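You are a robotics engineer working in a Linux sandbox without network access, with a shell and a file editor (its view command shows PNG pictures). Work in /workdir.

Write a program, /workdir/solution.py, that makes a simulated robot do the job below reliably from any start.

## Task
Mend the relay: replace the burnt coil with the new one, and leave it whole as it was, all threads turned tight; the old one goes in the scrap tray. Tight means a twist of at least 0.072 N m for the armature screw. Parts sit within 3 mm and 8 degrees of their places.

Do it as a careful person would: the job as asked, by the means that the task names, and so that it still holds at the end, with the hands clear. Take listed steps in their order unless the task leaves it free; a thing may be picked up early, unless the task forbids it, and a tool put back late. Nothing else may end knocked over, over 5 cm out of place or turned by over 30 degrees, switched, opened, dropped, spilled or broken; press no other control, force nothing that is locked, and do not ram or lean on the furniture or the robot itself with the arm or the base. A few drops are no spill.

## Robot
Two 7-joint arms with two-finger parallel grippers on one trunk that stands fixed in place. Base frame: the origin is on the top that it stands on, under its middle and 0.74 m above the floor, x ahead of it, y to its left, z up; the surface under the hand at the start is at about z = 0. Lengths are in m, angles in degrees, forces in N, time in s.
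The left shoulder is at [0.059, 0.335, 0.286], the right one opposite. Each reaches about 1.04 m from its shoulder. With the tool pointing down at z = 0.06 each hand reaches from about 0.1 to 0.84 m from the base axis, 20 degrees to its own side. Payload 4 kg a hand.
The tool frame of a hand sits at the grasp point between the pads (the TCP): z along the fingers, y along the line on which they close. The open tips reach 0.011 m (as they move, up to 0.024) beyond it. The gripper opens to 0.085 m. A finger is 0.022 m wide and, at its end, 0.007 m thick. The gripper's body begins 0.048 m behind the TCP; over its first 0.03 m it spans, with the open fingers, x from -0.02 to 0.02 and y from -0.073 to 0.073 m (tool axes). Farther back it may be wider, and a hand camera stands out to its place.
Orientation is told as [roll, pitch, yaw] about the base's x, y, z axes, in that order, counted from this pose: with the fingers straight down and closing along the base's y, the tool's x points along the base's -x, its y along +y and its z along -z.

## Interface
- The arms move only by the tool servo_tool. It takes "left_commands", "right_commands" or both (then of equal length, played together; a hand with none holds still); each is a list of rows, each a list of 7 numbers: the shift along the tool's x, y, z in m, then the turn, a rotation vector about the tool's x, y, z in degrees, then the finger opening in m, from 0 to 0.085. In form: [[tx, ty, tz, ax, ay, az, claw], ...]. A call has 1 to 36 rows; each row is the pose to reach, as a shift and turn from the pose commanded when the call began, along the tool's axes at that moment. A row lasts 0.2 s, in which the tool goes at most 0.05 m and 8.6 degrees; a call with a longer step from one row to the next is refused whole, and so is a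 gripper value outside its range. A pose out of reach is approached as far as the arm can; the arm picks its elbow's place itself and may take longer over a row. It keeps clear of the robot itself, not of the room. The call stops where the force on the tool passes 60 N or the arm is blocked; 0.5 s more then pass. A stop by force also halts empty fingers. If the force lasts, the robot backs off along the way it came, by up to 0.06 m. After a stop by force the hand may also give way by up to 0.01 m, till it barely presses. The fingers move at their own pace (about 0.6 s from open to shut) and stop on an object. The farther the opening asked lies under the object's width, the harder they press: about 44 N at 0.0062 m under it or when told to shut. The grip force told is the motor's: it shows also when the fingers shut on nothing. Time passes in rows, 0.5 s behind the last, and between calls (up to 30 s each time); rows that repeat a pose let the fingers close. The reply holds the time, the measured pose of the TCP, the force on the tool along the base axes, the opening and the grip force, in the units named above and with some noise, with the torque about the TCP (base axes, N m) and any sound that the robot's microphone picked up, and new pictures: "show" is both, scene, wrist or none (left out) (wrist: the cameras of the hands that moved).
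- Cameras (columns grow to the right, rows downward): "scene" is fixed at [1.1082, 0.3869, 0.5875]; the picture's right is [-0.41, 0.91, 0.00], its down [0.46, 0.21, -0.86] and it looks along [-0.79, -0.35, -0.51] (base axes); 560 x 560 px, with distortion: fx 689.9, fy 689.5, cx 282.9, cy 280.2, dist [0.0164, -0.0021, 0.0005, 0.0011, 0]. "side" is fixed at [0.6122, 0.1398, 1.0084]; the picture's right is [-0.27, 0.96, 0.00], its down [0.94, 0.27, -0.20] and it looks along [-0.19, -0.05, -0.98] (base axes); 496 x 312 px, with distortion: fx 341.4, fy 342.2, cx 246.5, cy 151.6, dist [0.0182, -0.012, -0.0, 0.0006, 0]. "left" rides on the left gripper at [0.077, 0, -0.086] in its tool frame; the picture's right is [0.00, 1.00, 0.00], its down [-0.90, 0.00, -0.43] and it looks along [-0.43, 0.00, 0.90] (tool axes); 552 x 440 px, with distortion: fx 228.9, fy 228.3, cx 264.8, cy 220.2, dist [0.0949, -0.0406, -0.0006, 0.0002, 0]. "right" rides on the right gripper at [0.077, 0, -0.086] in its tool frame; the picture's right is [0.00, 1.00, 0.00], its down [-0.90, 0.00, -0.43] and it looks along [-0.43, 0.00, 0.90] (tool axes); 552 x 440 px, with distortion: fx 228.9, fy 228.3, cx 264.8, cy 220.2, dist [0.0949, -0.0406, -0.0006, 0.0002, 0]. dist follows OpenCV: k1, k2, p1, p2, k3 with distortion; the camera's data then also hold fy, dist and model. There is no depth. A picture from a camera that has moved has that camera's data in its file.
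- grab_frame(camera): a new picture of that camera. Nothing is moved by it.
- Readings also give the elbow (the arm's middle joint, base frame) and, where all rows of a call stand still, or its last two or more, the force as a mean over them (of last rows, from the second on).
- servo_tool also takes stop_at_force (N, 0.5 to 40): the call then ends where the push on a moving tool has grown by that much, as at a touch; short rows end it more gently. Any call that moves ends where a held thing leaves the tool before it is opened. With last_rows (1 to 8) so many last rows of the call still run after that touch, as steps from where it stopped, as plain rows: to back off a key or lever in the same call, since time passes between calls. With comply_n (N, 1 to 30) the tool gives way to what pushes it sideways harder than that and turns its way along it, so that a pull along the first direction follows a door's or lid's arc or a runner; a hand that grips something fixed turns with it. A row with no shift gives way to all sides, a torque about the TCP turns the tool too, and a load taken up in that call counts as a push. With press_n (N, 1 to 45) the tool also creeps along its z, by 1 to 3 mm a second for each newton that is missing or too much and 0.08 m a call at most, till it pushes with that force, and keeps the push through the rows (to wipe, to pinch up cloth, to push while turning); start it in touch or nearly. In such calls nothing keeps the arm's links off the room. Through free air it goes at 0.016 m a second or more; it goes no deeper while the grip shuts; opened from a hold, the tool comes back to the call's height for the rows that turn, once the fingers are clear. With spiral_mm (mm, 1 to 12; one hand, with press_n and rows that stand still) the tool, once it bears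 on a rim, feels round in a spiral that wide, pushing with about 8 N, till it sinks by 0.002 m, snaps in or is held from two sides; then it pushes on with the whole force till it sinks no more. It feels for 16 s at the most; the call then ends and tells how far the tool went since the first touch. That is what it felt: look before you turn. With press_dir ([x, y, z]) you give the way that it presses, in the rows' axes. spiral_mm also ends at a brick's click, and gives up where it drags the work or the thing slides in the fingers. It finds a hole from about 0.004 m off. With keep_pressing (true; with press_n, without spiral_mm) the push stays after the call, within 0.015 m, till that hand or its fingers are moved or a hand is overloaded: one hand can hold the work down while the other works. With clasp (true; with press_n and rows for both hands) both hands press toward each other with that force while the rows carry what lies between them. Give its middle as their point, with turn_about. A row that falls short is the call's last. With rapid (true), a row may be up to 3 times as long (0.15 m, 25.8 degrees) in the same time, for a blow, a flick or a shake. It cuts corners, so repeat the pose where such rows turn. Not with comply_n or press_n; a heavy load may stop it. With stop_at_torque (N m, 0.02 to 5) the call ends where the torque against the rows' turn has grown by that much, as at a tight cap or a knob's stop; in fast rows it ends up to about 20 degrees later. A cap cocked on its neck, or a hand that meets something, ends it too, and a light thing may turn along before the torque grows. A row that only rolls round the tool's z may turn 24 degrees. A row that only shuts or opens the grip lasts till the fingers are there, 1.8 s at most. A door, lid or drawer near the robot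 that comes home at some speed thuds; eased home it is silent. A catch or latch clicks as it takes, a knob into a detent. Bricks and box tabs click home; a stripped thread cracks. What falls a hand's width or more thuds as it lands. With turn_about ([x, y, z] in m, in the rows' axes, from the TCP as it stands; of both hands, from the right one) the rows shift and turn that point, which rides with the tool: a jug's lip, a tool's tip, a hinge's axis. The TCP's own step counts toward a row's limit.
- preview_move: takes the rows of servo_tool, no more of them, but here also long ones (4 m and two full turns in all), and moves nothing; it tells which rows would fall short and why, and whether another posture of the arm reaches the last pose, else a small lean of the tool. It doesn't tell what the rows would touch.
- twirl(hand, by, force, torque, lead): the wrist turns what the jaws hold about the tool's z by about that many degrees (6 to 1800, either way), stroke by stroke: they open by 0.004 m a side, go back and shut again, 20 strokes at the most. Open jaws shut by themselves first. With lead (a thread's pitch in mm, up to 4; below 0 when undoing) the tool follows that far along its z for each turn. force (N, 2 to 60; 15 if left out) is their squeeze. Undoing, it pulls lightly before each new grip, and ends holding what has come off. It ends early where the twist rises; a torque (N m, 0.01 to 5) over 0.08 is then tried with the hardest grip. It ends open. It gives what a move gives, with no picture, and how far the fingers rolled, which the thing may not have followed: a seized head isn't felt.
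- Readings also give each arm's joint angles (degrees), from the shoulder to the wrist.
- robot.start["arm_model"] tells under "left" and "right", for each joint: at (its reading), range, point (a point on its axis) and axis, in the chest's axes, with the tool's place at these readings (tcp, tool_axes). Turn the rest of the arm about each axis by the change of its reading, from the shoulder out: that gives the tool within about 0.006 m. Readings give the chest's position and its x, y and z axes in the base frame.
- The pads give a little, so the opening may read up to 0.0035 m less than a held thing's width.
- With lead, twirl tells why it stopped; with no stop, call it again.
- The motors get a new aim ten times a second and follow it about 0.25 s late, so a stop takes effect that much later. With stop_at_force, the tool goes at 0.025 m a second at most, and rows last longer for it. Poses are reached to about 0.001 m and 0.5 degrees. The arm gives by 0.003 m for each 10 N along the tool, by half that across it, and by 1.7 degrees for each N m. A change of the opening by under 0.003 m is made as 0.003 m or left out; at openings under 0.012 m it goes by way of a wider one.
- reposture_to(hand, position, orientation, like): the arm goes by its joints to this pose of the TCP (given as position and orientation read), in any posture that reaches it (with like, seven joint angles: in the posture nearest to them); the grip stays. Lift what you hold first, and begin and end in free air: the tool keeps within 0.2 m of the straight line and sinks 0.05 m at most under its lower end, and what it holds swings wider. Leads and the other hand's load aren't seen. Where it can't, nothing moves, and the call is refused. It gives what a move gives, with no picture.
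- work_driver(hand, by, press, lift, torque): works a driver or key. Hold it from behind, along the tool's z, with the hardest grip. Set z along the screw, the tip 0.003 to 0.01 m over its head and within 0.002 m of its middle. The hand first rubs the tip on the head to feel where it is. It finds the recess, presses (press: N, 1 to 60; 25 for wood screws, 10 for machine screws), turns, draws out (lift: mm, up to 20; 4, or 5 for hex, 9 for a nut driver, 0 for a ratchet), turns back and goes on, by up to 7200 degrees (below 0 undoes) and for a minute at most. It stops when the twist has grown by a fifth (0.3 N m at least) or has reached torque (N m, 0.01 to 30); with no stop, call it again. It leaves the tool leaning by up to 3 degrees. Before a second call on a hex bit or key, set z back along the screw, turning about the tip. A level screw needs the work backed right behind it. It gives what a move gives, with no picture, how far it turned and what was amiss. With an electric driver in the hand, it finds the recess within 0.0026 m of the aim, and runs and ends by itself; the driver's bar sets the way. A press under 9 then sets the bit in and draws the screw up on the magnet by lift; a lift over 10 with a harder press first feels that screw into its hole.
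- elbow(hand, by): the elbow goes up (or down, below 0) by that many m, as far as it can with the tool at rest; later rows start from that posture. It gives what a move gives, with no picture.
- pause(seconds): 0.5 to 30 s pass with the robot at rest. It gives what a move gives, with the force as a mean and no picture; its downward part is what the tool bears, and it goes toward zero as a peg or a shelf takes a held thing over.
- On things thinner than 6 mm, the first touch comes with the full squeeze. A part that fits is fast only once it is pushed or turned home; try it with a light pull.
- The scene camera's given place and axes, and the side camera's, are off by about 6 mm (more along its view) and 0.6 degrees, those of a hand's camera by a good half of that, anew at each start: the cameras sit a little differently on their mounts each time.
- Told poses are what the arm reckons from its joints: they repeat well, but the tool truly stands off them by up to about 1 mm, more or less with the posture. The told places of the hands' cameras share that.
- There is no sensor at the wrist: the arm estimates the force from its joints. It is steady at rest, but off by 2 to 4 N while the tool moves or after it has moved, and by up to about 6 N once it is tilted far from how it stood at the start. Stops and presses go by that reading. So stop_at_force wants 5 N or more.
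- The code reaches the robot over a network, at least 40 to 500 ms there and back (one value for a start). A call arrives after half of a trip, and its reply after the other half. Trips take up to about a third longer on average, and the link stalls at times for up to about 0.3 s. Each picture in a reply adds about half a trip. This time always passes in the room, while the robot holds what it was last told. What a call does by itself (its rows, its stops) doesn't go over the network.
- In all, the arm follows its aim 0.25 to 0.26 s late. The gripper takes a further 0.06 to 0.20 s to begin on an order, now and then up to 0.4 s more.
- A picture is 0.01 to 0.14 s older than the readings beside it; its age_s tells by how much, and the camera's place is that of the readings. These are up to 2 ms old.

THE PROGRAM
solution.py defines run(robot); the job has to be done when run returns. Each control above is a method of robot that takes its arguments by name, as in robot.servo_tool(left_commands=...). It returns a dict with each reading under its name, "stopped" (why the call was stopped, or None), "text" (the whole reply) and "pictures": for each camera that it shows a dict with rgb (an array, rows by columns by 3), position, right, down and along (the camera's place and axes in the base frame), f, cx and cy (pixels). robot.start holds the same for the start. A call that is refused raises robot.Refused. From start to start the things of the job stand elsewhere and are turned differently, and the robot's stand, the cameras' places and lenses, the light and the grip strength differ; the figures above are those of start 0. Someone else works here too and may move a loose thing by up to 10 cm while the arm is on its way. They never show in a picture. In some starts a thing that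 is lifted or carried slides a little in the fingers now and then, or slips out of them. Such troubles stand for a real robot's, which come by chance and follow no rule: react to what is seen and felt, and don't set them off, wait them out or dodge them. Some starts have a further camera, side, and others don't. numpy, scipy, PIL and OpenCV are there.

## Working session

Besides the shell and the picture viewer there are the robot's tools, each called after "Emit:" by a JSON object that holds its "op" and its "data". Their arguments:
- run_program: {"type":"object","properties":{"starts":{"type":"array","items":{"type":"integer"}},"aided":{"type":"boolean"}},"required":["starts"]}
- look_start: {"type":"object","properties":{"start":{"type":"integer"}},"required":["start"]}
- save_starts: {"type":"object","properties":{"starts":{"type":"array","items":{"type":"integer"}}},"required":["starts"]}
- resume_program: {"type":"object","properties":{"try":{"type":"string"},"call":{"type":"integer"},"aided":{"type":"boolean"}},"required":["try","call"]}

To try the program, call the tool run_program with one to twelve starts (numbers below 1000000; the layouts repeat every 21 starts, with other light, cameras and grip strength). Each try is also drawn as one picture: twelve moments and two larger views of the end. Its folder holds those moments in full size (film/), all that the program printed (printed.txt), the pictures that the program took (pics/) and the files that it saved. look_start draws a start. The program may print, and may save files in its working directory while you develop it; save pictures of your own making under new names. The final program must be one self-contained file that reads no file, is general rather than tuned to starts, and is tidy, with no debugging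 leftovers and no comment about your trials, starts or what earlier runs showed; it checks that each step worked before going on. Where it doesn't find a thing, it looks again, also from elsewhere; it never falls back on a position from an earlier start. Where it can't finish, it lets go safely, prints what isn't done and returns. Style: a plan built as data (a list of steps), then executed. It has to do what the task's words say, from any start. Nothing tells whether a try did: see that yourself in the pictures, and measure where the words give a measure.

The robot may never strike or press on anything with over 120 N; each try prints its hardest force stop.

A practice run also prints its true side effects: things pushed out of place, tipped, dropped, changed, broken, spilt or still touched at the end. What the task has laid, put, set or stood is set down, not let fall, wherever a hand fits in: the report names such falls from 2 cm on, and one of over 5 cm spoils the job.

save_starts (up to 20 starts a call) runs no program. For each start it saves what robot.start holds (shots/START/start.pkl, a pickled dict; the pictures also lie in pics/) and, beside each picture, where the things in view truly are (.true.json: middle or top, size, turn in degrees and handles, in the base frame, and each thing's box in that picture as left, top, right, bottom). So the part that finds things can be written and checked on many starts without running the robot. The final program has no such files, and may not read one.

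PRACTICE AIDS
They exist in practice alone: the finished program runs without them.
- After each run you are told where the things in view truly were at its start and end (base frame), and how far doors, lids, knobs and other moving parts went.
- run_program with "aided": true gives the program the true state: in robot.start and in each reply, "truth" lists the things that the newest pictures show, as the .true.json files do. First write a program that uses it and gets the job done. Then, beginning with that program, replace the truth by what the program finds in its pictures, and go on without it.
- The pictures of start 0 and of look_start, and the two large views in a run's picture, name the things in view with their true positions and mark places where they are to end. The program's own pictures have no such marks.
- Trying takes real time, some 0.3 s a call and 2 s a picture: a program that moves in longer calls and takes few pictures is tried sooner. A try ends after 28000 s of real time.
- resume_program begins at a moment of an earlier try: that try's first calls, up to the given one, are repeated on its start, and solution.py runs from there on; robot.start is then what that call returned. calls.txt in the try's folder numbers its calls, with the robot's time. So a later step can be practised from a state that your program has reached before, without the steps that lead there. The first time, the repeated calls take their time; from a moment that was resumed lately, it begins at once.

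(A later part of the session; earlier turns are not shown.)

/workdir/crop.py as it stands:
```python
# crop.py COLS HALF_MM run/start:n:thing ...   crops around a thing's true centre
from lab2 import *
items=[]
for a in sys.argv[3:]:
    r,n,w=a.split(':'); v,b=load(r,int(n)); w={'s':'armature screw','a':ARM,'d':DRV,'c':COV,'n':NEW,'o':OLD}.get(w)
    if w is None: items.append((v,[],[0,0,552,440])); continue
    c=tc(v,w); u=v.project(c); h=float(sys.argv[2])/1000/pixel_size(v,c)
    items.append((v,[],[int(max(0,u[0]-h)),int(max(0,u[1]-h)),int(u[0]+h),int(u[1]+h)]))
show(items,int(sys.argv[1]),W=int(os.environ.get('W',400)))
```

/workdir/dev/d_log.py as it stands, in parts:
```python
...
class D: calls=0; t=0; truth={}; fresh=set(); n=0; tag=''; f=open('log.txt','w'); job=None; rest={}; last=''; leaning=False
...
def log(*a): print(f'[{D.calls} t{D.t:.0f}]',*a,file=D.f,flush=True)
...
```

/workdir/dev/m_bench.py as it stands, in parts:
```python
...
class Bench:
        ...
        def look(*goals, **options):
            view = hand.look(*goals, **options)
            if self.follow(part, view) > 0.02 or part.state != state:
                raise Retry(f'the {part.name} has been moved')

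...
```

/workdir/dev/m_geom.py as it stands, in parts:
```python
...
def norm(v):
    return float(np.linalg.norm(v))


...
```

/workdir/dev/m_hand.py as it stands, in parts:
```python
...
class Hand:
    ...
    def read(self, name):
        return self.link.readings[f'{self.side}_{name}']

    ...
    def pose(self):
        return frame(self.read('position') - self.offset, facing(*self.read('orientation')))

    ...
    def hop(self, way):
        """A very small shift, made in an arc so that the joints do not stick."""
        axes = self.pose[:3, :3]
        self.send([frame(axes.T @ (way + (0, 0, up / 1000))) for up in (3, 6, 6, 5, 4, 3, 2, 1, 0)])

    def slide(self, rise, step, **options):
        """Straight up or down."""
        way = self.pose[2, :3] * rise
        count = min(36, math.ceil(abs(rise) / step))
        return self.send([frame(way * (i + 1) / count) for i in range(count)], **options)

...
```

```bash
cd /workdir && W=175 ./lg 032/42 30 420 | grep -v "stroke\| close \|== recover\| match driver" | sed -E "s/\['.*\]$//" | awk '/ tip /{k=$1; if(k==p) next; p=k} {print}' | head -90
```

```text
[31 t125] match cover parked 009_release 0.86 d [-8.14 -0.64 0.] err [-0.14 0.72 -0.65] yaw -0.1 tilt 0/0
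[31 t125] == measure_relay
[38 t150] calibrate 0.69
[38 t150] measure left [449.9 70.25 0.35] 0.03 offset [0. 0. 0.]
[46 t181] calibrate 0.90
[46 t181] measure right [449.9 70.25 0.35] 0.03 offset [0.63 -1.14 -0.29]
[46 t181] == undo_screw
[57 t206] INHAND cross screwdriver right [21.38 0.43 10.72] belief [19.82 0. 14.53] yaw 0.0 tilt 0 z 0.026
[58 t208] SLIDE cross screwdriver right [53.19 -106.64 137.28] belief [19.82 0. 14.53] yaw -50.0 tilt 91 z 0.013
[58 t208] STOPPED stopped in row 6 (right hand): the held thing left the tool; the commanded pose is now the measured one
[58 t208] TROUBLE Slipped the driver slipped from the right hand 
[59 t209] AT cross screwdriver [0.282, 0.254, 0.015] yaw -54.0 tilt 0
[60 t212] == undo_screw
[64 t221] search driver 023_find 0.61 [282.33 254.87 11.8] err [0.33 0.87 -3.2] yaw -0.7 tilt 0/0
[79 t253] INHAND cross screwdriver right [21.44 0.43 11.03] belief [19.29 0. 14.53] yaw -54.0 tilt 0 z 0.025
[82 t262] hold 028_review_hold 0.67 err [-1.23 4.99 -1.62] yaw -0.2 tilt 45/45
[90 t277] INHAND cross screwdriver left [0.6 3.84 69.41] belief [0. 0. 67.] yaw -82.0 tilt 45 z 0.126
[96 t293] hold 029_review_hold 0.46 err [1.64 3.64 2.1] yaw -5.4 tilt 87/87
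[102 t309] tip 0.54 [0.28 -0.39 1.18] true 3.7
[131 t385] SLIDE cross screwdriver left [0.28 3.69 66.01] belief [0.11 -0.16 68.18] yaw 175.0 tilt 87 z 0.192
[133 t387] hold 033_review_hold 0.39 err [3.84 -0.13 -2.48] yaw 8.3 tilt 87/87
[139 t405] tip 0.52 [-2.29 -0.2 -0.61] true 0.7
[178 t510] SLIDE cross screwdriver left [0.66 4.36 62.01] belief [-0.91 -0.08 66.4] yaw 171.0 tilt 86 z 0.196
[185 t526] hold 037_review_hold 0.38 err [4.62 0.92 -5.5] yaw -6.2 tilt 87/87
[190 t543] SLIDE cross screwdriver left [-0.3 3.85 57.12] belief [-0.91 -0.08 66.4] yaw 140.0 tilt 86 z 0.223
[191 t544] tip 0.46 [-2.47 -0.19 -7.52] true -8.6
[240 t661] hold 041_review_hold 0.42 err [3.72 0.7 -4.4] yaw -0.4 tilt 87/87
[246 t679] tip 0.53 [-3.1 -0.27 -11.46] true -10.4
[251 t694] SLIDE cross screwdriver left [2.56 4.39 53.28] belief [-1.1 -0.09 55.56] yaw -178.0 tilt 87 z 0.195
[298 t807] hold 045_review_hold 0.42 err [4.29 4.89 -2.16] yaw -41.2 tilt 87/86
[304 t825] tip 0.52 [4.92 -0. -13.24] true -12.4
[322 t865] SLIDE cross screwdriver left [5.43 4.53 53.71] belief [1.71 -0. 53.81] yaw -172.0 tilt 85 z 0.189
[350 t939] SLIDE cross screwdriver left [1.25 4.39 53.3] belief [1.71 -0. 53.81] yaw -172.0 tilt 86 z 0.185
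[355 t951] SLIDE cross screwdriver left [-6.98 -3.87 54.86] belief [1.71 -0. 53.81] yaw 94.0 tilt 90 z 0.187
[359 t958] hold 049_review_hold 0.60 err [-3.08 -0.69 -2.52] yaw -61.1 tilt 87/90
[359 t958] REVIEW driver 049_review_hold [-7.54 -0.71 2.88] [0.68 3.88 -0.04] err [-3.08 -0.69 -2.52] yaw -61.1 tilt 87/90
[365 t976] tip 0.55 [5.67 -2.35 -13.09] true -11.0
[382 t1020] SLIDE cross screwdriver left [-0.27 -4.83 54.41] belief [1.97 -0.82 53.99] yaw 83.0 tilt 92 z 0.16
[384 t1024] SLIDE cross screwdriver left [-13.25 -5.57 55.53] belief [1.97 -0.82 53.99] yaw 2.0 tilt 84 z 0.169
[385 t1026] SLIDE cross screwdriver left [-16.54 -3.47 55.97] belief [1.97 -0.82 53.99] yaw -13.0 tilt 87 z 0.165
[391 t1041] SLIDE cross screwdriver left [-18.65 -0.39 56.54] belief [1.97 -0.82 53.99] yaw 126.0 tilt 92 z 0.129
[393 t1043] hold 053_review_hold 0.06 err [0.17 -21.14 2.42] yaw -56.7 tilt 86/90
[399 t1062] tip 0.11 [-5.21 10.29 -1.8] true -9.3
[401 t1067] SLIDE cross screwdriver left [-11.99 -138.32 154.] belief [1.97 -0.82 53.99] yaw -141.0 tilt 111 z 0.018
[401 t1067] STOPPED stopped (left hand): the held thing left the tool; the commanded pose is now the measured one
[402 t1070] AT cross screwdriver [0.39, 0.202, 0.013] yaw -149.0 tilt 79
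[404 t1073] == undo_screw
[408 t1091] search driver 057_find 0.65 [388.19 206.39 11.8] err [-1.81 4.39 -1.2] yaw -3.2 tilt 0/79
```

```bash
cd /workdir && ./st 032/42 032/45 032/61 032/54 032/60 032/12 | cut -c1-1300 | grep -v "recover"
```

```text
# 032/42

[46] == undo_screw 
[58] TROUBLE Slipped the driver slipped from the right hand ['undo_screw:16 
[60] == undo_screw G0.54 [0.28 -0.39 1.18] true 3.7 83.1/156 83.5@1,0/179 83.9@-1,0/181 84.2@0,1/180 84.7@0,-1/180 G0.52 [-2.29 -0.2 -0.61] true 0.7 83.9/179 84.2/179 84.8/181 85.2/180 85.5/181 85.7/179 86.3/180 81.4/184 G0.47 [-2.47 -0.19 -7.52] true -8.6 84.7/180 84.4/181 84.4/179 84.5/180 84.5/180 84.4/181 82.7/180 G0.54 [-3.1 -0.27 -11.46] true -10.4 86.8/179 78.7@2,0/38 78.8@2,0/286 78.7@2,0/333 79.0@2,0/283 79.0@2,0/318 78.8@2,0/349 78.9@2,0/333 G0.53 [4.92 -0. -13.24] true -12.4 89.3@-2,0F9/139 86.5@0,2F9/108 80.7@0,-2F9/2 80.4@0,-2F9/359 80.4@0,-2F9/0 80.5@0,-2F9/1 80.5@0,-2F9/0 86.8@0,-2F9/10 G0.56 [5.67 -2.35 -13.09] true -11.0 86.7@0,-2F9/87 86.6F9/164 59.2@1,0F9/1 27.1@1,0F9/0 G0.16 [6.74 -1.71 11.07] true -9.3 
[401] TROUBLE Slipped the driver slipped from the left hand ['undo_screw:168 
[404] == undo_screw 
[427] TROUBLE Slipped the driver slipped from the right hand ['undo_screw:16 
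[429] == undo_screw G0.56 [1.43 -1.52 3.43] true 5.1 
[477] TROUBLE Retry the left hand fell short of its goal ['undo_screw:1688', 
[478] == undo_screw G0.38 [6.14 1.74 -8.26] true -6.6 
[490] TROUBLE Retry the left hand fell short of its goal ['undo_screw:1688', 
[491] == undo_screw G0.55 [-2.82 0.48 -8.37] true -7.1 
[504] TROUBLE Retry the left hand was stopped: stopped in row 4 (left hand): 
[505] == undo_screw G0.60 [-4.7 0.94 -8.24] true -7.2 
[517] TROUBLE Retry the left hand was stopped: stopped in row 4 (left hand): 
[518] == undo_screw G0.59 [-6.95 0.34 -8.43] true -7.0 
[530] TROUBLE Retry the left hand was stopped: stopped in row 4 (left hand): 
[531] == undo_screw G0.58 [-8.44 1.68 -8.36] true -7.3 
[543] TROUBLE Retry the left hand was stopped: stopped in row 4 (left hand): 
[544] == undo_screw G0.57 [-10.81 1.84 -8.71] true -7.0 
[579] TROUBLE Retry the driver does not sit straight in the fingers ['undo_s 
[580] == undo_screw 
[602] TROUBLE Retry the left hand did not get hold of the driver ['undo_scre 
[614] == undo_screw 
[636] TROUBLE Retry the left hand did not get hold of the driver ['undo_scre 
[646] == undo_screw 
[668] TROUBLE Retry the left hand did not get hold of the driver ['undo_scre 
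[681] == undo_screw G0.59 [1.27 -0.94 1.74] true 2.6 
[719] TROUBLE Retry the left hand fell short of its goal ['undo_screw:1688', 
[720] == undo_screw G0.55 [0.06 0.71 -7.99] true -6.9 
[733] TROUBLE Retry the left hand was stopped: stopped in row 3 (left hand): 
[734] == undo_screw G0.60 [0.84 0.9 -8.68] true -6.5 
[746] TROUBLE Retry the left hand was stopped: stopped in row 4 (left hand): 
[747] == undo_screw G0.57 [-0.11 2.24 -9.06] true -7.6 
[759] TROUBLE Retry the left hand was stopped: stopped in row 4 (left hand): 
[760] == undo_screw G0.59 [-1.87 1.33 -8.62] true -6.7 
[773] TROUBLE Retry the left hand was stopped: stopped in row 4 (left hand): 
[774] == undo_screw G0.59 [-3.74 2.29 -8.69] true -7.5 
[787] TROUBLE Retry the left hand was stopped: stopped in row 4 (left hand): 
[788] == undo_screw G0.61 [-5.87 2.56 -8.9] true -7.4 
[800] TROUBLE Retry the left hand was stopped: stopped in row 4 (left hand): 
[801] == undo_screw G0.58 [-8.4 4.25 -9.73] true -8.5 
[813] TROUBLE Retry the left hand was stopped: stopped in row 4 (left hand): 
# 032/45

[42] == undo_screw G0.61 [-0.52 -0.39 0.96] true 1.9 82.0/156 82.5/180 83.0/180 78.4/97 G0.50 [-2.28 -0.03 -4.17] true -2.7 84.0/177 84.4/180 84.8/180 84.9/179 85.3/180 85.7/177 86.1/180 86.3/180 86.8/187 86.7/177 86.7/181 86.6/179 
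[266] TROUBLE Slipped the armature slipped from the left hand ['set_aside:13 
[302] TROUBLE Stuck the armature is nowhere to be seen ['set_aside:1355', 'l 
# 032/61

[43] == undo_screw 
[57] TROUBLE Slipped the driver slipped from the right hand ['undo_screw:16 
[59] == undo_screw G0.53 [-0.63 -0.39 -0.36] true 1.6 82.8/156 83.0/98 83.6/172 83.9/180 84.1/180 81.6/96 G0.44 [-2.65 -1.38 -1.91] true -1.2 83.2/90 80.9/174 G0.46 [-2.2 0.35 -10.07] true -8.1 85.5/179 85.7@1,0/181 86.3@-1,0/180 86.8@0,1/180 87.0@0,-1/180 G0.51 [-2.45 0.01 -10.15] true -8.7 87.6/184 87.4@2,0/175 88.6@2,0/137 87.3@2,0/136 G0.51 [-2.92 0.53 -10.81] true -10.3 87.1@2,0/28 89.2@2,0/30 G0.51 [0.18 -0.17 -13.45] true -12.5 86.7@2,0/124 86.5@2,0/93 86.7@2,0/82 89.7@2,0/16 G0.52 [0.84 -1.36 -13.19] true -12.2 86.1@2,0/163 87.4@2,0/136 87.2@2,0/92 86.1@2,0/136 G0.52 [0.18 -1.06 -13.89] true -12.5 87.9@2,0/131 87.9@2,0/350 87.6@2,0/5 84.4@2,0/47 G0.59 [-3.34 -3.28 -12.68] true -12.2 86.0@2,0/121 86.6@2,0/8 80.7@2,0/113 G0.51 [-9.98 -6.37 -12.06] true -11.8 
[404] TROUBLE Retry the driver does not sit straight in the fingers ['undo_s 
[405] == undo_screw G0.59 [0.48 -1.06 2.69] true 3.8 87.0/154 86.8/179 87.2/180 84.4/180 G0.50 [-0.87 0.06 -1.3] true -3.1 85.3/127 85.1/168 85.2/178 84.2/159 G0.47 [-2.58 0.09 -5.38] true -4.4 86.2/178 86.5/184 86.5/176 86.3/180 
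[638] TROUBLE Slipped the new coil slipped from the left hand ['fit_coil:143 
[700] TROUBLE Retry the new coil does not go into its socket ['fit_coil:1443 
[718] TROUBLE Retry the new coil has shifted ['fit_coil:1433', 'ready_coil:1 
[730] TROUBLE Retry the new coil has shifted ['fit_coil:1433', 'ready_coil:1 
[742] TROUBLE Retry the new coil has shifted ['fit_coil:1433', 'ready_coil:1 
[754] TROUBLE Retry the new coil has shifted ['fit_coil:1433', 'ready_coil:1 
[779] TROUBLE Retry the new coil is not where it was ['fit_coil:1433', 'read 
[810] TROUBLE Retry the left hand fell short of its goal ['fit_coil:1433', ' 
[834] TROUBLE Retry the left hand fell short of its goal ['fit_coil:1433', ' 
[898] == tighten_screw G0.53 [1.41 -1.43 0.79] true -0.2 84.4/90 83.9/178 83.5/180 83.1/94 82.9/177 82.3/179 80.0/93 G0.56 [0.49 -0.32 -4.14] true -2.9 84.5/177 83.9@1,0/179 83.6@-1,0/180 83.4@0,1/180 83.1@0,1/95 82.8@0,1/89 82.4@0,1/90 81.9@0,1/175 ! ! 79.9@0,1/61T G0.56 [0.1 -0.08 -6.4] true -5.2 ! ! 82.3@0,1/10T ! ! 82.2@0,1/6T 
[1092] TROUBLE Retry the cover has been moved ['fit_cover:1492', 'lift:1334', 
# 032/54

[46] == undo_screw G0.60 [-0.79 -1.1 0.29] true 4.5 83.9/156 84.4@1,0/180 84.8@-1,0/94 81.9@0,1/90 79.7@0,1/90 G0.46 [-3.61 -0.64 -6.33] true -5.9 75.3@0,1/3 75.6@0,1/86 75.8@0,1/91 75.9@0,1/90 76.2@0,1/90 76.3@0,1/90 76.7@0,1/90 77.0@0,1/90 77.0@0,1/89 77.3@0,1/91 77.6@0,1/90 77.9@0,1/177 78.0@0,1/92 78.2@0,1/90 78.8@0,1/180 78.8@0,1/90 78.9@0,1/103 78.9@0,1/168 78.8@0,1/179 79.9@0,1/18 80.1@0,1/154 80.9@0,1/128 81.5@0,1/155 81.5@0,1/169 76.8@0,1/131 G0.57 [1.42 0.42 -14.27] true -12.4 87.0@0,1/5 87.1@0,-1/181 87.1/180 88.5@2,0/348 88.4@-2,0/197 G0.65 [-0.1 0.04 -12.58] true -10.1 87.8@0,2/107 86.9@0,2/147 G0.68 [-0.17 0.3 -12.72] true -9.7 88.1@0,2/123 88.4@0,2/90 89.0@0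,2/51 88.2@0,2/129 G0.68 [-0.57 0.68 -12.72] true -9.9 87.5@0,2/147 87.5@0,2/179 88.7@0,2/123 88.6@0,2/102 88.3@0,2/92 88.5@0,2/76 
[513] TROUBLE Slipped the new coil slipped from the left hand ['fit_coil:143 
[549] TROUBLE Retry the new coil has been moved ['fit_coil:1433', 'ready_coi 
[617] TROUBLE Slipped the armature slipped from the left hand ['fit_armature 
[677] == tighten_screw G0.58 [-2.14 -0.14 1.37] true 3.4 86.6/170 86.4/91 86.0/179 85.5/177 85.0/180 80.5/92 G0.58 [-1.69 0.3 -3.5] true -2.3 84.7/134 83.4/137 83.3/89 82.7/177 82.5/180 82.1/180 81.5/180 81.3/90 81.2/90 ! ! 81.1/53T ! ! 81.0/7T
# 032/60

[46] == undo_screw G0.63 [1.83 0.27 1.84] true 3.2 82.0/156 82.4/180 82.9/180 83.3/180 83.6/180 83.7/96 84.2/174 84.3/180 84.9/180 85.4/180 85.7/180 86.1/180 86.4/183 86.6/181 86.5/179 
[329] == tighten_screw G0.60 [1.52 -0.26 1.33] true 2.1 85.8/177 85.5/180 85.0/96 84.6/174 84.4/179 84.0/95 83.8/91 83.7/174 83.2/180 82.9/96 82.6/90 82.1/174 81.9/180 81.6/94 81.2/86 80.9/90 ! ! 81.2/45T ! ! 81.1/6T
# 032/12

[45] == undo_screw G0.53 [0.25 -0.36 0.85] true 2.6 82.3/156 82.8/180 83.3/180 83.6/181 84.0/179 84.2/180 84.6/180 84.8/180 85.5/180 85.7/180 86.2/180 86.8/180 86.6/183 86.6/181 86.7/180 
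[331] TROUBLE Retry the armature does not lie on its posts with the screw st 
[382] TROUBLE Retry the armature does not lie on its posts with the screw st 
[424] TROUBLE Retry the armature does not lie on its posts with the screw st 
[462] TROUBLE Retry the armature does not lie on its posts with the screw st 
[515] TROUBLE Retry the armature does not lie on its posts with the screw st 
[559] TROUBLE Retry the armature does not lie on its posts with the screw st 
[598] TROUBLE Retry the armature does not lie on its posts with the screw st 
[641] TROUBLE Retry the armature does not lie on its posts with the screw st 
[676] TROUBLE Retry the armature does not lie on its posts with the screw st 
[711] TROUBLE Retry the armature does not lie on its posts with the screw st 
[766] TROUBLE Retry the armature does not lie on its posts with the screw st 
[808] TROUBLE Retry the armature does not lie on its posts with the screw st 
[847] TROUBLE Retry the armature does not lie on its posts with the screw st 
[887] TROUBLE Retry the armature does not lie on its posts with the screw st 
[924] TROUBLE Retry the armature does not lie on its posts with the screw st 
[961] TROUBLE Retry the armature does not lie on its posts with the screw st 
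[1004] TROUBLE Retry the armature does not lie on its posts with the screw st 
[1055] TROUBLE Retry the armature does not lie on its posts with the screw st 
[1095] TROUBLE Retry the armature does not lie on its posts with the screw st 
[1139] TROUBLE Retry the armature does not lie on its posts with the screw st 
[1185] TROUBLE Retry the armature does not lie on its posts with the screw st 
```

```bash
cd /workdir && for s in 42 45 61 54 60 12; do echo $s $(ls runs/032_start$s/ | grep gauge_tip | cut -c3-5 | awk 'NR%3==0' | tr '\n' ' '); done; W=380 ./py crop.py 4 32 032/42:32:s 032/42:44:s 032/45:27:s 032/61:29:s 032/54:27:s 032/54:35:s 032/60:27:s 032/12:27:s
```

```text
42 032 036 040 044 048 052 056 071 075 079 083 087 091 095 124 128 132 136 140 144 148 152
45 027 031
61 032 036 040 044 048 052 056 060 064 068 079 083 087 181 185 189
54 027 031 035 039 043 047 121 125
60 027 069
12 027
```

View /workdir/m.png

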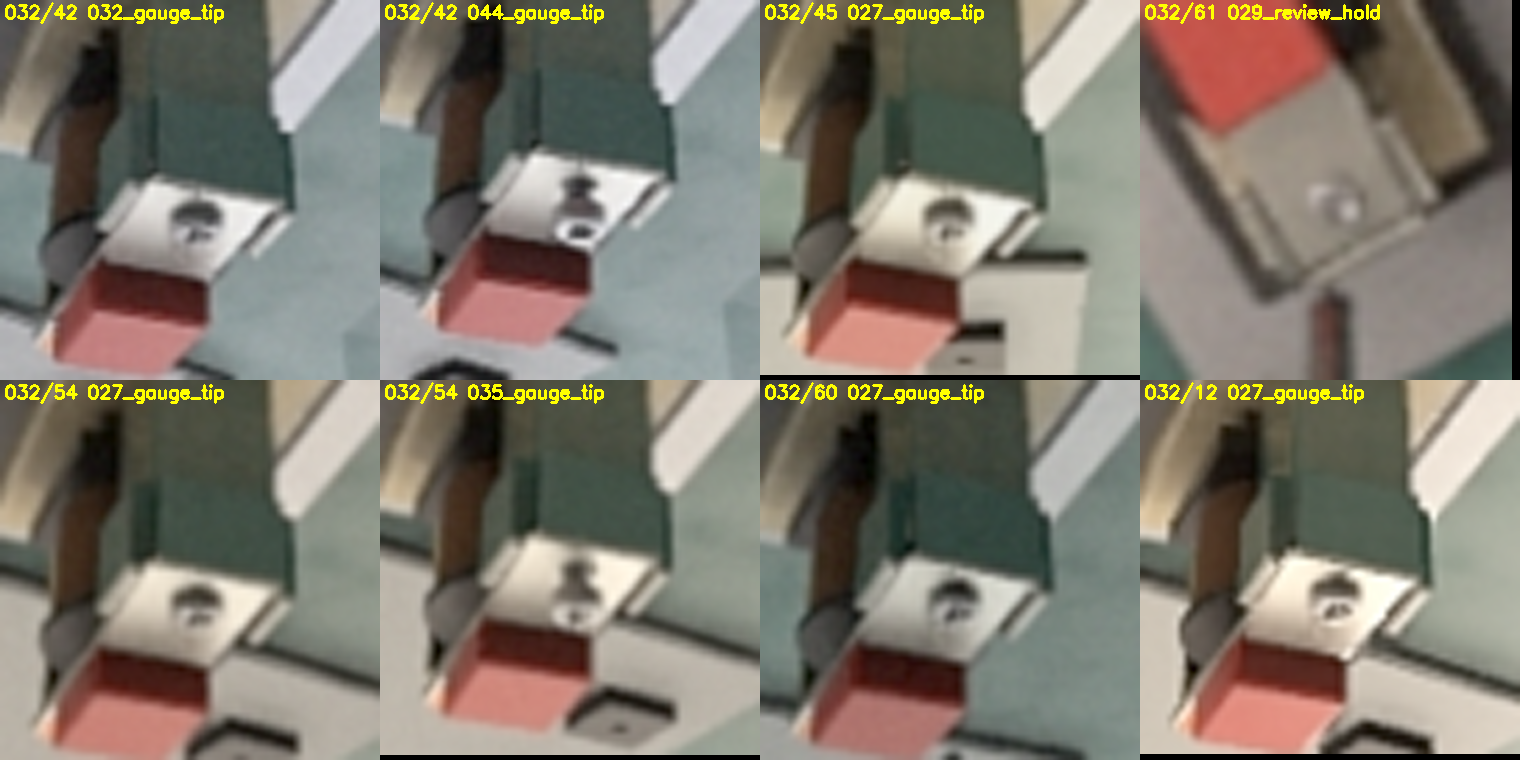

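```bash
cd /workdir && W=500 ./py crop.py 3 60 032/42:32:f 032/54:25:f 032/61:29:f 032/54:26:s 032/54:27:s 032/42:44:s; W=175 ./lg 032/42 455 495 | grep -v "== recover\| match driver" | cut -c1-260
```

```text
[455 t1197] hold 067_review_hold 0.66 err [1.76 4.71 -0.9] yaw 4.1 tilt 45/72
[462 t1212] close left True 0.0329 [-0.3, -3.5, 1.3] [41.7, 0.2, -172.3] q [-32. 19. -5. 132. -47. 56. 56.]
[463 t1214] INHAND cross screwdriver left [-1.77 1.61 70.71] belief [0. 0. 67.] yaw -86.0 tilt 72 z 0.124
[469 t1229] hold 068_review_hold 0.53 err [0.15 1.83 -9.62] yaw -69.3 tilt 87/87
[469 t1229] REVIEW driver 068_review_hold [-3.12 -0.2 13.21] [0.66 2.89 -0.02] err [0.15 1.83 -9.62] yaw -69.3 tilt 87/87
[475 t1245] tip 0.56 [1.43 -1.52 3.43] true 5.1
[475 t1245] tip 0.56 [1.43 -1.52 3.43] true 5.1
[475 t1245] tip 0.25 [2.54 -0.28 36.77] true 5.1
[477 t1251] SLIDE cross screwdriver left [-2.75 2.6 59.26] belief [0.59 -0.62 70.43] yaw 89.0 tilt 87 z 0.188
[477 t1251] TROUBLE Retry the left hand fell short of its goal ['undo_screw:1688', 'strokes:1659', 'stroke:1637', 'move:250']
[478 t1253] == undo_screw
[482 t1258] hold 072_review_hold 0.51 err [0.31 -1.69 -19.7] yaw -50.1 tilt 87/87
[482 t1258] REVIEW driver 072_review_hold [-1.75 0.22 8.66] [0.28 10.68 -0.03] err [0.31 -1.69 -19.7] yaw -50.1 tilt 87/87
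[488 t1277] tip 0.23 [19.03 10.33 -1.31] true -6.6
[488 t1277] tip 0.38 [6.14 1.74 -8.26] true -6.6
[488 t1277] tip 0.18 [21.65 -0.05 34.19] true -6.6
[490 t1282] TROUBLE Retry the left hand fell short of its goal ['undo_screw:1688', 'strokes:1659', 'stroke:1637', 'move:250']
[491 t1285] == undo_screw
[495 t1289] hold 076_review_hold 0.52 err [3.54 3.09 -14.13] yaw -77.4 tilt 86/86
[495 t1289] REVIEW driver 076_review_hold [-10.7 0.08 14.54] [0.46 0.79 -0.02] err [3.54 3.09 -14.13] yaw -77.4 tilt 86/86
```

View /workdir/m.png

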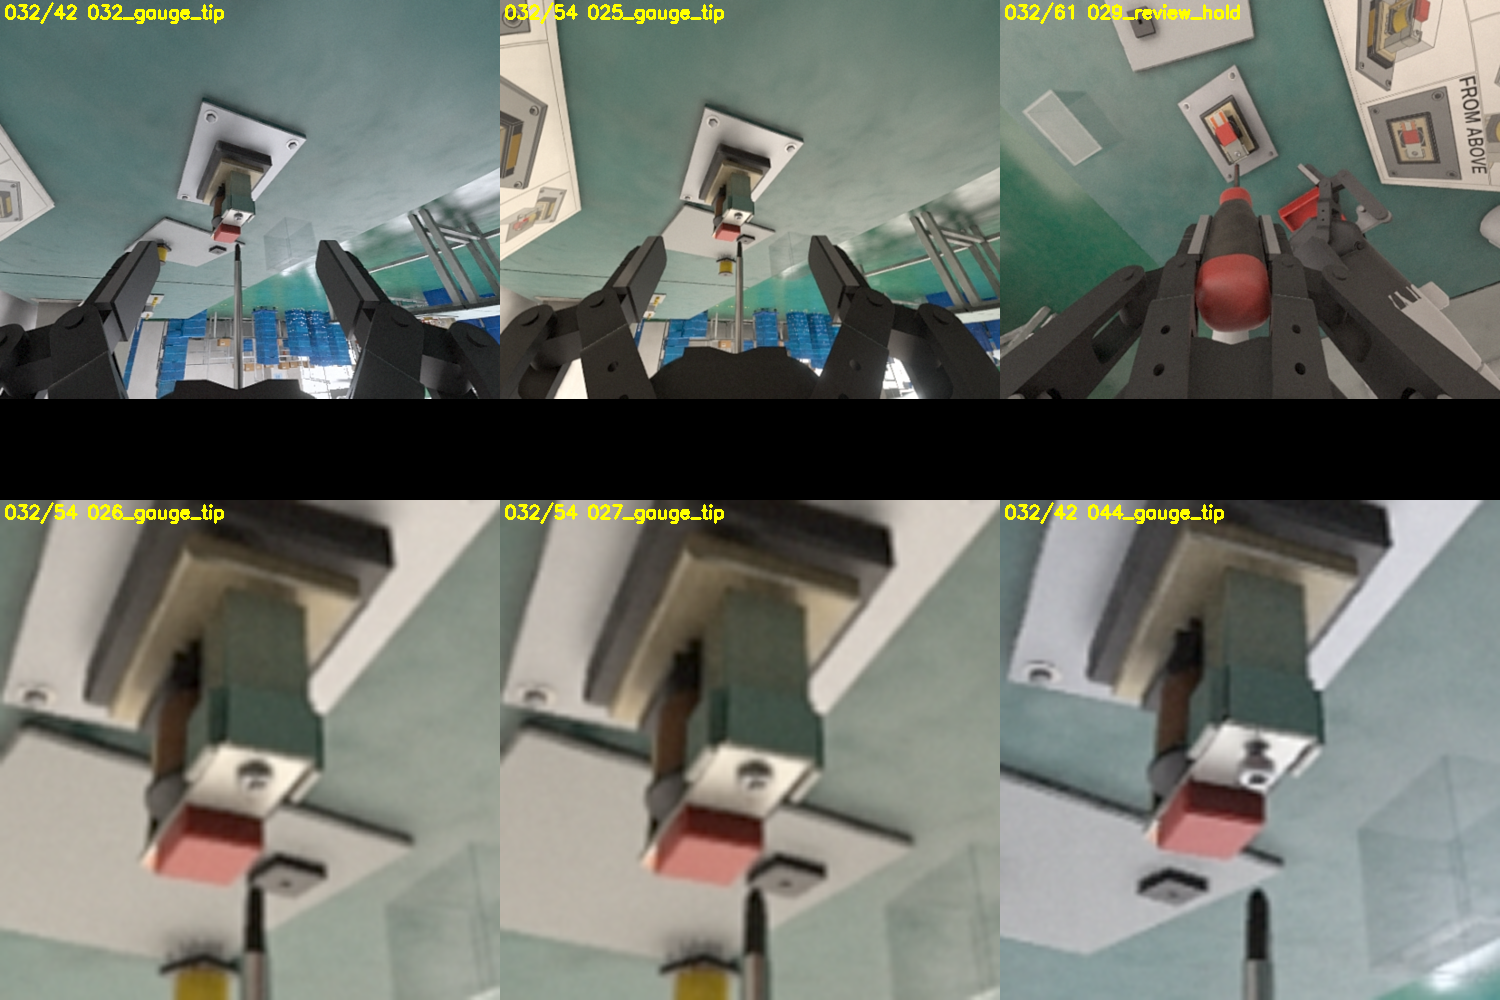

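```bash
cd /workdir && W=190 ./lg 032/12 195 385 | grep -v "stroke\|== recover\| match driver\|tabs\|coil" | sed -E "s/\['.*\]$//" | head -60; grep -h " close .*right\| close left True 0.0[23]" runs/032_start{42,61}/log.txt | awk '{print $4,$5,$6}' | sort | uniq -c | awk '{printf "%s:%s:%s:%s ", $1,$2,$3,$4}'
```

```text
[198 t564] lower driver 0.5 [181.17 107.37] q [74. 42. -0. 105. 0. 33. -63.] err [0.73 0.31 -3.72] yaw 0.1 tilt 0/1
[199 t566] AT cross screwdriver [0.2, 0.112, 0.015] yaw 11.0 tilt 0
[215 t600] close left True 0.0352 [-0.2, -0.8, 0.8] [0.3, 14.2, 166.8] q [13. 59. -1. 60. 0. 46. 0.]
[233 t642] == set_aside
[236 t653] match armature fitted 039_pick 0.78 d [0.76 -0.69 0.] err [0.81 -0.76 -0.33] yaw 0.3 tilt 0/0
[237 t655] match armature fitted 040_pick 0.83 d [0.11 0.2 0.] err [0.91 -0.55 -0.33] yaw 0.2 tilt 0/0
[243 t665] match armature fitted 041_pick 0.85 d [0.09 -0.24 0.] err [1. -0.79 -0.33] yaw 0.4 tilt 0/0
[246 t672] close left True 0.022 [-0.3, 0.6, 0.8] [-0.1, 0.1, 0.4] q [31. 36. -2. 97. 2. 47. 145.]
[247 t675] INHAND relay armature left [6.87 0.18 19.11] belief [5.76 0. 19.24] yaw -180.0 tilt 0 z 0.096
[249 t677] spot armature [396.05 209.93 0.37] 0
[256 t693] lower armature 0.5 [396.2 209.4] q [17. 36. -3. 123. 5. 22. 156.] err [1.37 -0.53 0.18] yaw -0.0 tilt 0/0
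[257 t695] AT relay armature [0.389, 0.21, 0.007] yaw -180.0 tilt 0
[259 t698] match armature parked 045_release 0.84 d [0.11 -0.08 0.] err [1.15 -0.15 -0.33] yaw 0.1 tilt 0/0
[267 t720] close left True 0.0335 [1.2, -2.0, 0.0] [0.2, -0.1, -179.7] q [33. 39. 0. 99. -0. 42. -33.]
[292 t775] close left True 0.036 [0.4, -0.2, 0.7] [0.1, -0.1, 136.6] q [9. 40. -0. 110. 1. 30. 34.]
[299 t794] press 12 {} [456.8 69.9 58.4] [-1.7, 1.3, 10.4]
[302 t800] == fit_armature
[306 t813] match armature parked 054_pick 0.85 d [-0.09 -0.08 0.] err [1.07 -0.24 -0.33] yaw 0.0 tilt 0/0
[307 t818] match armature parked 055_pick 0.86 d [-0.01 -0.13 0.] err [1.06 -0.37 -0.33] yaw -0.0 tilt 0/0
[313 t829] match armature parked 056_pick 0.84 d [0.12 -0.18 0.] err [1.17 -0.55 -0.33] yaw 0.1 tilt 0/0
[318 t840] close left True 0.022 [0.4, -0.7, 0.5] [-0.3, -0.1, -0.2] q [16. 36. -5. 124. 8. 21. 153.]
[319 t842] INHAND relay armature left [7.17 0.78 19.47] belief [6.36 0. 19.22] yaw 180.0 tilt 0 z 0.019
[323 t852] head 058_lead_screw_in 0.75 off [0.6 1.1] to hole [0.49 1.84 3.19] true [-0.05 2.17] [0.08, 0.093] 1
[325 t855] head 059_lead_screw_in 0.75 off [0.5 1.1] to hole [-0.01 0.04 3.29] true [-1.05 0.17] [0.08, 0.093] 1
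[326 t857] SCREW [0.42, 0.07, 0.083] tilt 5
[327 t859] SCREW [0.42, 0.071, 0.083] tilt 1
[329 t862] lower armature 5.3 [458.4 70.6] q [29. 36. -7. 96. 5. 49. 142.] err [0.94 -0.3 0.01] yaw 0.3 tilt 1/1
[330 t863] head 060_fit_armature 0.72 off [-4.5 1.4] to hole [-4.5 1.4 0.] true [-5.05 1.17] [0.077, 0.09] 1
[331 t866] TROUBLE Retry the armature does not lie on its posts with the screw standing in its hole 
[332 t867] spot armature [476.05 209.93 0.37] 0
[340 t884] lower armature 5.7 [476. 209.4] q [12. 40. -7. 109. 9. 31. 156.] err [0.77 -0.54 0.33] yaw -0.2 tilt 0/1
[340 t884] spot armature [416.05 209.93 0.37] 0
[345 t894] lower armature 5.1 [417.1 209.9] q [13. 36. -7. 120. 10. 25. 152.] err [0.77 -0.2 -0.23] yaw 0.3 tilt 0/1
[346 t895] AT relay armature [0.409, 0.211, 0.01] yaw -179.0 tilt 6
[346 t895] SCREW [0.378, 0.211, 0.007] tilt 4
[348 t898] match armature parked 064_release 0.80 d [0.64 0.49 0.] err [1.69 -0.58 -3.33] yaw -0.6 tilt 0/6
[348 t898] == fit_armature
[352 t904] match armature parked 065_pick 0.84 d [-0.44 0.07 0.] err [1.25 -0.51 -3.33] yaw -0.9 tilt 0/6
[353 t909] match armature parked 066_pick 0.86 d [0.89 -0.16 0.] err [2.14 -0.67 -3.33] yaw -0.8 tilt 0/6
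[359 t919] match armature parked 067_pick 0.76 d [0.89 -0.05 0.] err [3.03 -0.72 -3.33] yaw -0.8 tilt 0/6
[364 t931] close left True 0.022 [-0.1, -0.1, 0.0] [-0.1, -0.1, 0.0] q [14. 37. -5. 120. 8. 24. 154.]
[365 t933] INHAND relay armature left [8.13 0.73 14.78] belief [5.7 0. 18.82] yaw 180.0 tilt 6 z 0.023
[369 t942] head 069_lead_screw_in 0.79 off [-3.8 1.3] to hole [-3.48 1.74 3.31] true [-7.05 1.17] [0.086, 0.1] 4
[371 t946] head 070_lead_screw_in 0.79 off [-3.8 1.2] to hole [-0.58 -0.06 3.81] true [-4.05 0.17] [0.087, 0.101] 4
[373 t950] head 071_lead_screw_in 0.77 off [-3.8 1.3] to hole [-0.38 -0.16 3.31] true [-4.05 -0.83] [0.086, 0.1] 4
[375 t954] head 072_lead_screw_in 0.77 off [-3.9 1.2] to hole [-0.08 0.34 3.81] true [-3.05 0.17] [0.087, 0.101] 4
[380 t962] lower armature -0.3 [458.8 70.2] q [29. 36. -6. 98. 6. 46. 142.] err [2.3 -0.84 -3.68] yaw 0.4 tilt 1/5
[381 t963] head 073_fit_armature 0.78 off [-4.9 1.4] to hole [-4.9 1.4 0.] true [-6.05 1.17] [0.077, 0.09] 4
[382 t966] TROUBLE Retry the armature does not lie on its posts with the screw standing in its hole 
[383 t967] spot armature [476.05 209.93 0.37] 0
2:left:True:0.022 2:left:True:0.0292 2:left:True:0.0328 2:left:True:0.0329 1:left:True:0.0336 1:left:True:0.0344 1:left:True:0.0352 2:left:True:0.0356 4:left:True:0.036 1:right:True:0.0255 2:right:True:0.0276 3:right:True:0.028 1:right:True:0.0281 2:right:True:0.0284 3:right:True:0.0285 3:right:True:0.0289 2:right:True:0.0292 
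```

```bash
cd /workdir && W=380 ./py crop.py 4 22 032/12:56:s 032/12:58:s 032/12:59:s 032/12:60:s 032/12:64:s 032/12:67:s 032/12:69:s 032/12:73:s; sed -n 322,331p runs/032_start12/calls.txt; grep -h "head \|lower armature\|SCREW" runs/032_start60/log.txt | cut -c1-150
```

```text
322 850.4 s servo_tool
323 851.5 s servo_tool
324 854.2 s servo_tool
325 855.4 s servo_tool
326 857.3 s servo_tool
327 858.6 s servo_tool
328 859.9 s servo_tool
329 861.6 s servo_tool
330 862.7 s servo_tool
331 866.0 s servo_tool
[256 t694]  lower armature -0.2 [535.5 189.4] q [ 12.  46.  -7.  96.   8.  39. 157.] err [ 1.58 -0.58 -0.08] yaw 0.1 tilt 0/0
[318 t843]  head 058_lead_screw_in 0.88 off [-0.3  0.3] to hole [-0.6   0.55  3.8 ] true [-0.8   1.37] [0.08, 0.093] 0
[320 t847]  head 059_lead_screw_in 0.87 off [-0.3  0.3] to hole [-0.    0.15  3.  ] true [-0.8   0.37] [0.08, 0.093] 0
[325 t855]  lower armature 0.3 [558.5  69.4] q [ 23.  46.  -8.  77.   7.  58. 147.] err [ 0.33 -0.49  0.44] yaw -0.1 tilt 0/0
[326 t856]  head 060_fit_armature 0.89 off [ 0.3 -0.2] to hole [ 0.3 -0.2  0. ] true [0.2  0.37] [0.076, 0.089] 0
```

View /workdir/m.png

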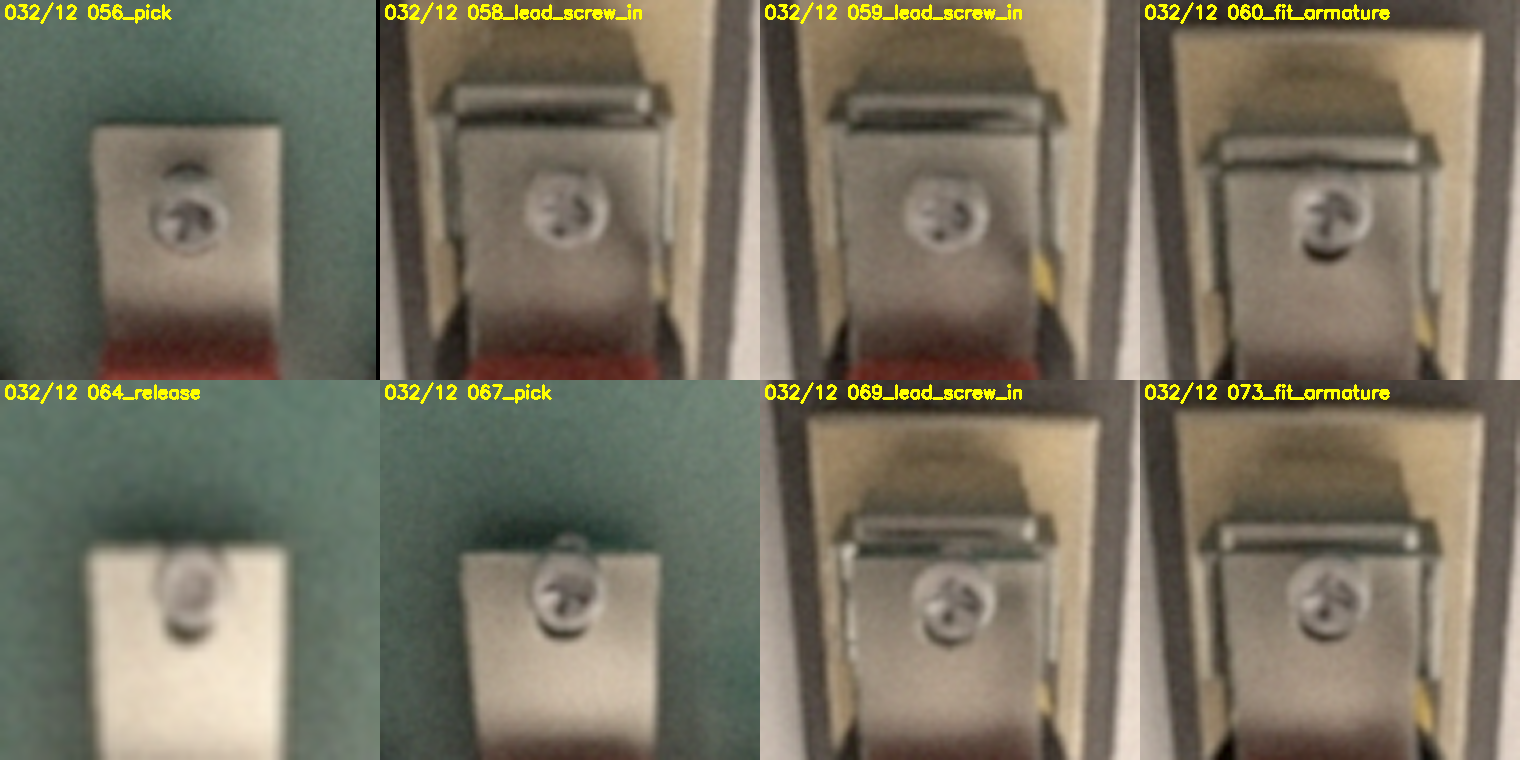

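```bash
cd /workdir && cat > dev/x_in.py <<'E'
def go(job):
    left=job.left; S='armature screw'
    def show(tag):
        t=D.truth[S]; a=D.truth['relay armature']
        log(tag,'hand',left.pose[:3,3]*1e3,'F',left.read('wrist_force'),'screw',t['centre'],t['foot_top_z'],t['tilt'],t['yaw'],'arm',a['centre'],a['tilt'])
    left.look(); show('start')
    p0=left.pose
    for dx in (0.001,0.0005,0,-0.0005,-0.001,0.0015):
        for _ in range(3):
            e=(p0-left.pose)[:3,3]+(dx,0,0)
            if norm(e[:2])<0.0002: break
            left.hop(0.8*e)
        show(f'dx {dx}')
        for i in range(4):
            left.slide(-0.0015,0.0005); show('  down')
        if abs(D.truth[S]['centre'][0]-0.425)>0.0025: break
        left.slide(0.006,0.001)
E
./mkx 032/12 325 x_in.py
```

```text
1902 solution.py
```

Emit:
{"op": "resume_program", "data": {"try": "032_start12", "call": 325, "aided": true}}

```text
start 12: the program ran to its end; ended at 922 s after 37 calls; force stops 0; side effects: relay armature is still touched; picture: runs/033_start12/film.png
truly, at the start (base frame, m): coil middle [0.753, 0.167, 0.029], turned 152.0 degrees; relay armature middle [0.452, 0.07, 0.084], turned 180.0 degrees; armature screw middle [0.425, 0.07, 0.077], turned 180.0 degrees; relay cover middle [0.45, 0.07, 0.06], turned 180.0 degrees; burnt coil middle [0.456, 0.07, 0.053], turned 180.0 degrees; scrap tray top [0.135, 0.002, 0.004], turned -175.0 degrees; leaflet middle [0.402, -0.194, 0.133], turned 173.0 degrees; cross screwdriver middle [0.201, 0.111, 0.015], turned 11.0 degrees; kitting board middle [0.661, 0.1, 0.008], turned 170.0 degrees; scrap tray middle [0.135, 0.002, 0.015], turned -175.0 degrees
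truly, at the end (base frame, m): coil middle [0.456, 0.07, 0.053], turned 180.0 degrees; relay armature middle [0.45, 0.069, 0.089], turned -180.0 degrees; armature screw middle [0.422, 0.068, 0.084], turned 10.0 degrees; relay cover middle [0.62, 0.27, 0.036], turned 180.0 degrees; burnt coil middle [0.15, 0.003, 0.025], turned -174.0 degrees; scrap tray top [0.135, 0.002, 0.004], turned -175.0 degrees; kitting board middle [0.661, 0.1, 0.008], turned 170.0 degrees; leaflet middle [0.402, -0.194, 0.133], turned 173.0 degrees; cross screwdriver middle [0.2, 0.112, 0.015], turned 11.0 degrees; scrap tray middle [0.135, 0.002, 0.015], turned -175.0 degrees
calls 37 time 921.6
```

```bash
cd /workdir && grep -v "SCREW\|AT \|INHAND" runs/033_start12/log.txt | sed 's/  */ /g' | cut -c1-170
```

```text
[1 t857] start hand [457.7 68.9 111.9] F [0.2, 0.1, -0.9] screw [0.424, 0.07, 0.087] [0.08, 0.093] 1 -20.0 arm [0.451, 0.069, 0.093] 1
[2 t859] dx 0.001 hand [458.8 68.8 112. ] F [0.1, -0.7, -0.4] screw [0.425, 0.07, 0.087] [0.08, 0.093] 1 -20.0 arm [0.452, 0.069, 0.093] 1
[3 t861] down hand [458.5 68.8 110.3] F [0.2, -0.6, 0.1] screw [0.425, 0.07, 0.085] [0.078, 0.092] 1 -20.0 arm [0.452, 0.069, 0.091] 1
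[4 t862] down hand [458.4 68.8 108.8] F [-0.1, -0.2, 0.0] screw [0.425, 0.07, 0.084] [0.077, 0.09] 1 -20.0 arm [0.451, 0.069, 0.09] 1
[5 t863] down hand [458.3 68.8 107.6] F [0.2, -0.4, -0.4] screw [0.425, 0.07, 0.082] [0.076, 0.089] 0 -20.0 arm [0.451, 0.069, 0.088] 1
[6 t865] down hand [458.8 69. 105.3] F [0.0, 0.0, -0.1] screw [0.425, 0.07, 0.082] [0.076, 0.089] 0 -20.0 arm [0.452, 0.069, 0.086] 1
[10 t874] dx 0.0005 hand [457.9 68.8 112.1] F [1.5, -0.5, 0.1] screw [0.425, 0.07, 0.087] [0.08, 0.093] 1 -20.0 arm [0.451, 0.069, 0.093] 1
[11 t876] down hand [457.9 68.7 110.5] F [1.4, -0.8, 0.2] screw [0.425, 0.07, 0.085] [0.078, 0.092] 1 -20.0 arm [0.451, 0.069, 0.091] 1
[12 t877] down hand [457.7 69. 108.9] F [1.7, -0.7, 0.0] screw [0.425, 0.07, 0.084] [0.077, 0.09] 1 -18.0 arm [0.451, 0.069, 0.09] 1
[13 t878] down hand [458.1 68.9 107.8] F [1.6, -0.5, 0.0] screw [0.425, 0.07, 0.082] [0.076, 0.089] 0 -18.0 arm [0.451, 0.069, 0.088] 1
[14 t880] down hand [458.7 69.1 105.9] F [2.8, -0.2, 0.4] screw [0.425, 0.07, 0.082] [0.076, 0.089] 0 -18.0 arm [0.452, 0.07, 0.086] 1
[17 t887] dx 0 hand [457.7 69.1 111.3] F [-0.6, 1.2, 0.3] screw [0.425, 0.07, 0.086] [0.079, 0.092] 1 -18.0 arm [0.451, 0.069, 0.092] 1
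[18 t888] down hand [457.9 69. 110.1] F [-0.6, 1.1, 0.4] screw [0.425, 0.07, 0.084] [0.078, 0.091] 1 -18.0 arm [0.451, 0.07, 0.091] 1
[19 t889] down hand [458. 69. 108.7] F [-0.3, 1.0, 0.1] screw [0.425, 0.07, 0.083] [0.076, 0.09] 1 -18.0 arm [0.451, 0.069, 0.089] 1
[20 t891] down hand [458.4 68.9 108.1] F [0.5, 1.1, 0.9] screw [0.425, 0.07, 0.082] [0.076, 0.089] 0 -18.0 arm [0.451, 0.07, 0.088] 1
[21 t892] down hand [458.5 69.2 105. ] F [1.4, 1.3, 0.1] screw [0.425, 0.07, 0.082] [0.076, 0.089] 0 -18.0 arm [0.452, 0.07, 0.086] 1
[25 t902] dx -0.0005 hand [457.5 68.9 112.5] F [-0.6, -0.1, -0.6] screw [0.425, 0.07, 0.086] [0.08, 0.093] 1 -18.0 arm [0.451, 0.069, 0.093] 1
[26 t903] down hand [457.5 68.9 110.6] F [-0.3, 0.0, -0.4] screw [0.424, 0.07, 0.085] [0.078, 0.091] 1 -18.0 arm [0.45, 0.069, 0.091] 1
[27 t904] down hand [457.6 68.7 109.2] F [0.6, -0.2, -0.4] screw [0.425, 0.07, 0.083] [0.077, 0.09] 1 -17.0 arm [0.451, 0.069, 0.09] 1
[28 t906] down hand [458. 69. 108.3] F [1.1, 0.1, 0.1] screw [0.425, 0.07, 0.082] [0.076, 0.089] 0 -17.0 arm [0.451, 0.069, 0.089] 1
[29 t907] down hand [458.3 68.8 107.9] F [0.1, 1.2, 4.1] screw [0.425, 0.07, 0.082] [0.076, 0.089] 0 -17.0 arm [0.451, 0.069, 0.088] 1
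[33 t916] dx -0.001 hand [456.3 69.3 111.5] F [0.3, 0.1, -1.2] screw [0.423, 0.07, 0.085] [0.079, 0.092] 1 -18.0 arm [0.449, 0.07, 0.092] 1
[34 t918] down hand [456.4 69.4 110.4] F [-0.3, 0.0, -1.6] screw [0.422, 0.069, 0.084] [0.077, 0.091] 2 10.0 arm [0.45, 0.07, 0.091] 1
[35 t919] down hand [456.5 69.4 109.1] F [-0.2, 0.0, -0.8] screw [0.422, 0.068, 0.084] [0.077, 0.09] 0 10.0 arm [0.45, 0.07, 0.089] 1
[36 t920] down hand [456.6 69.4 108.9] F [-0.3, 0.3, 1.8] screw [0.422, 0.068, 0.084] [0.077, 0.09] 0 10.0 arm [0.45, 0.07, 0.089] 1
[37 t922] down hand [456.9 68.7 108.1] F [-0.4, 1.2, 5.2] screw [0.422, 0.068, 0.084] [0.077, 0.09] 0 10.0 arm [0.45, 0.069, 0.089] 0
```

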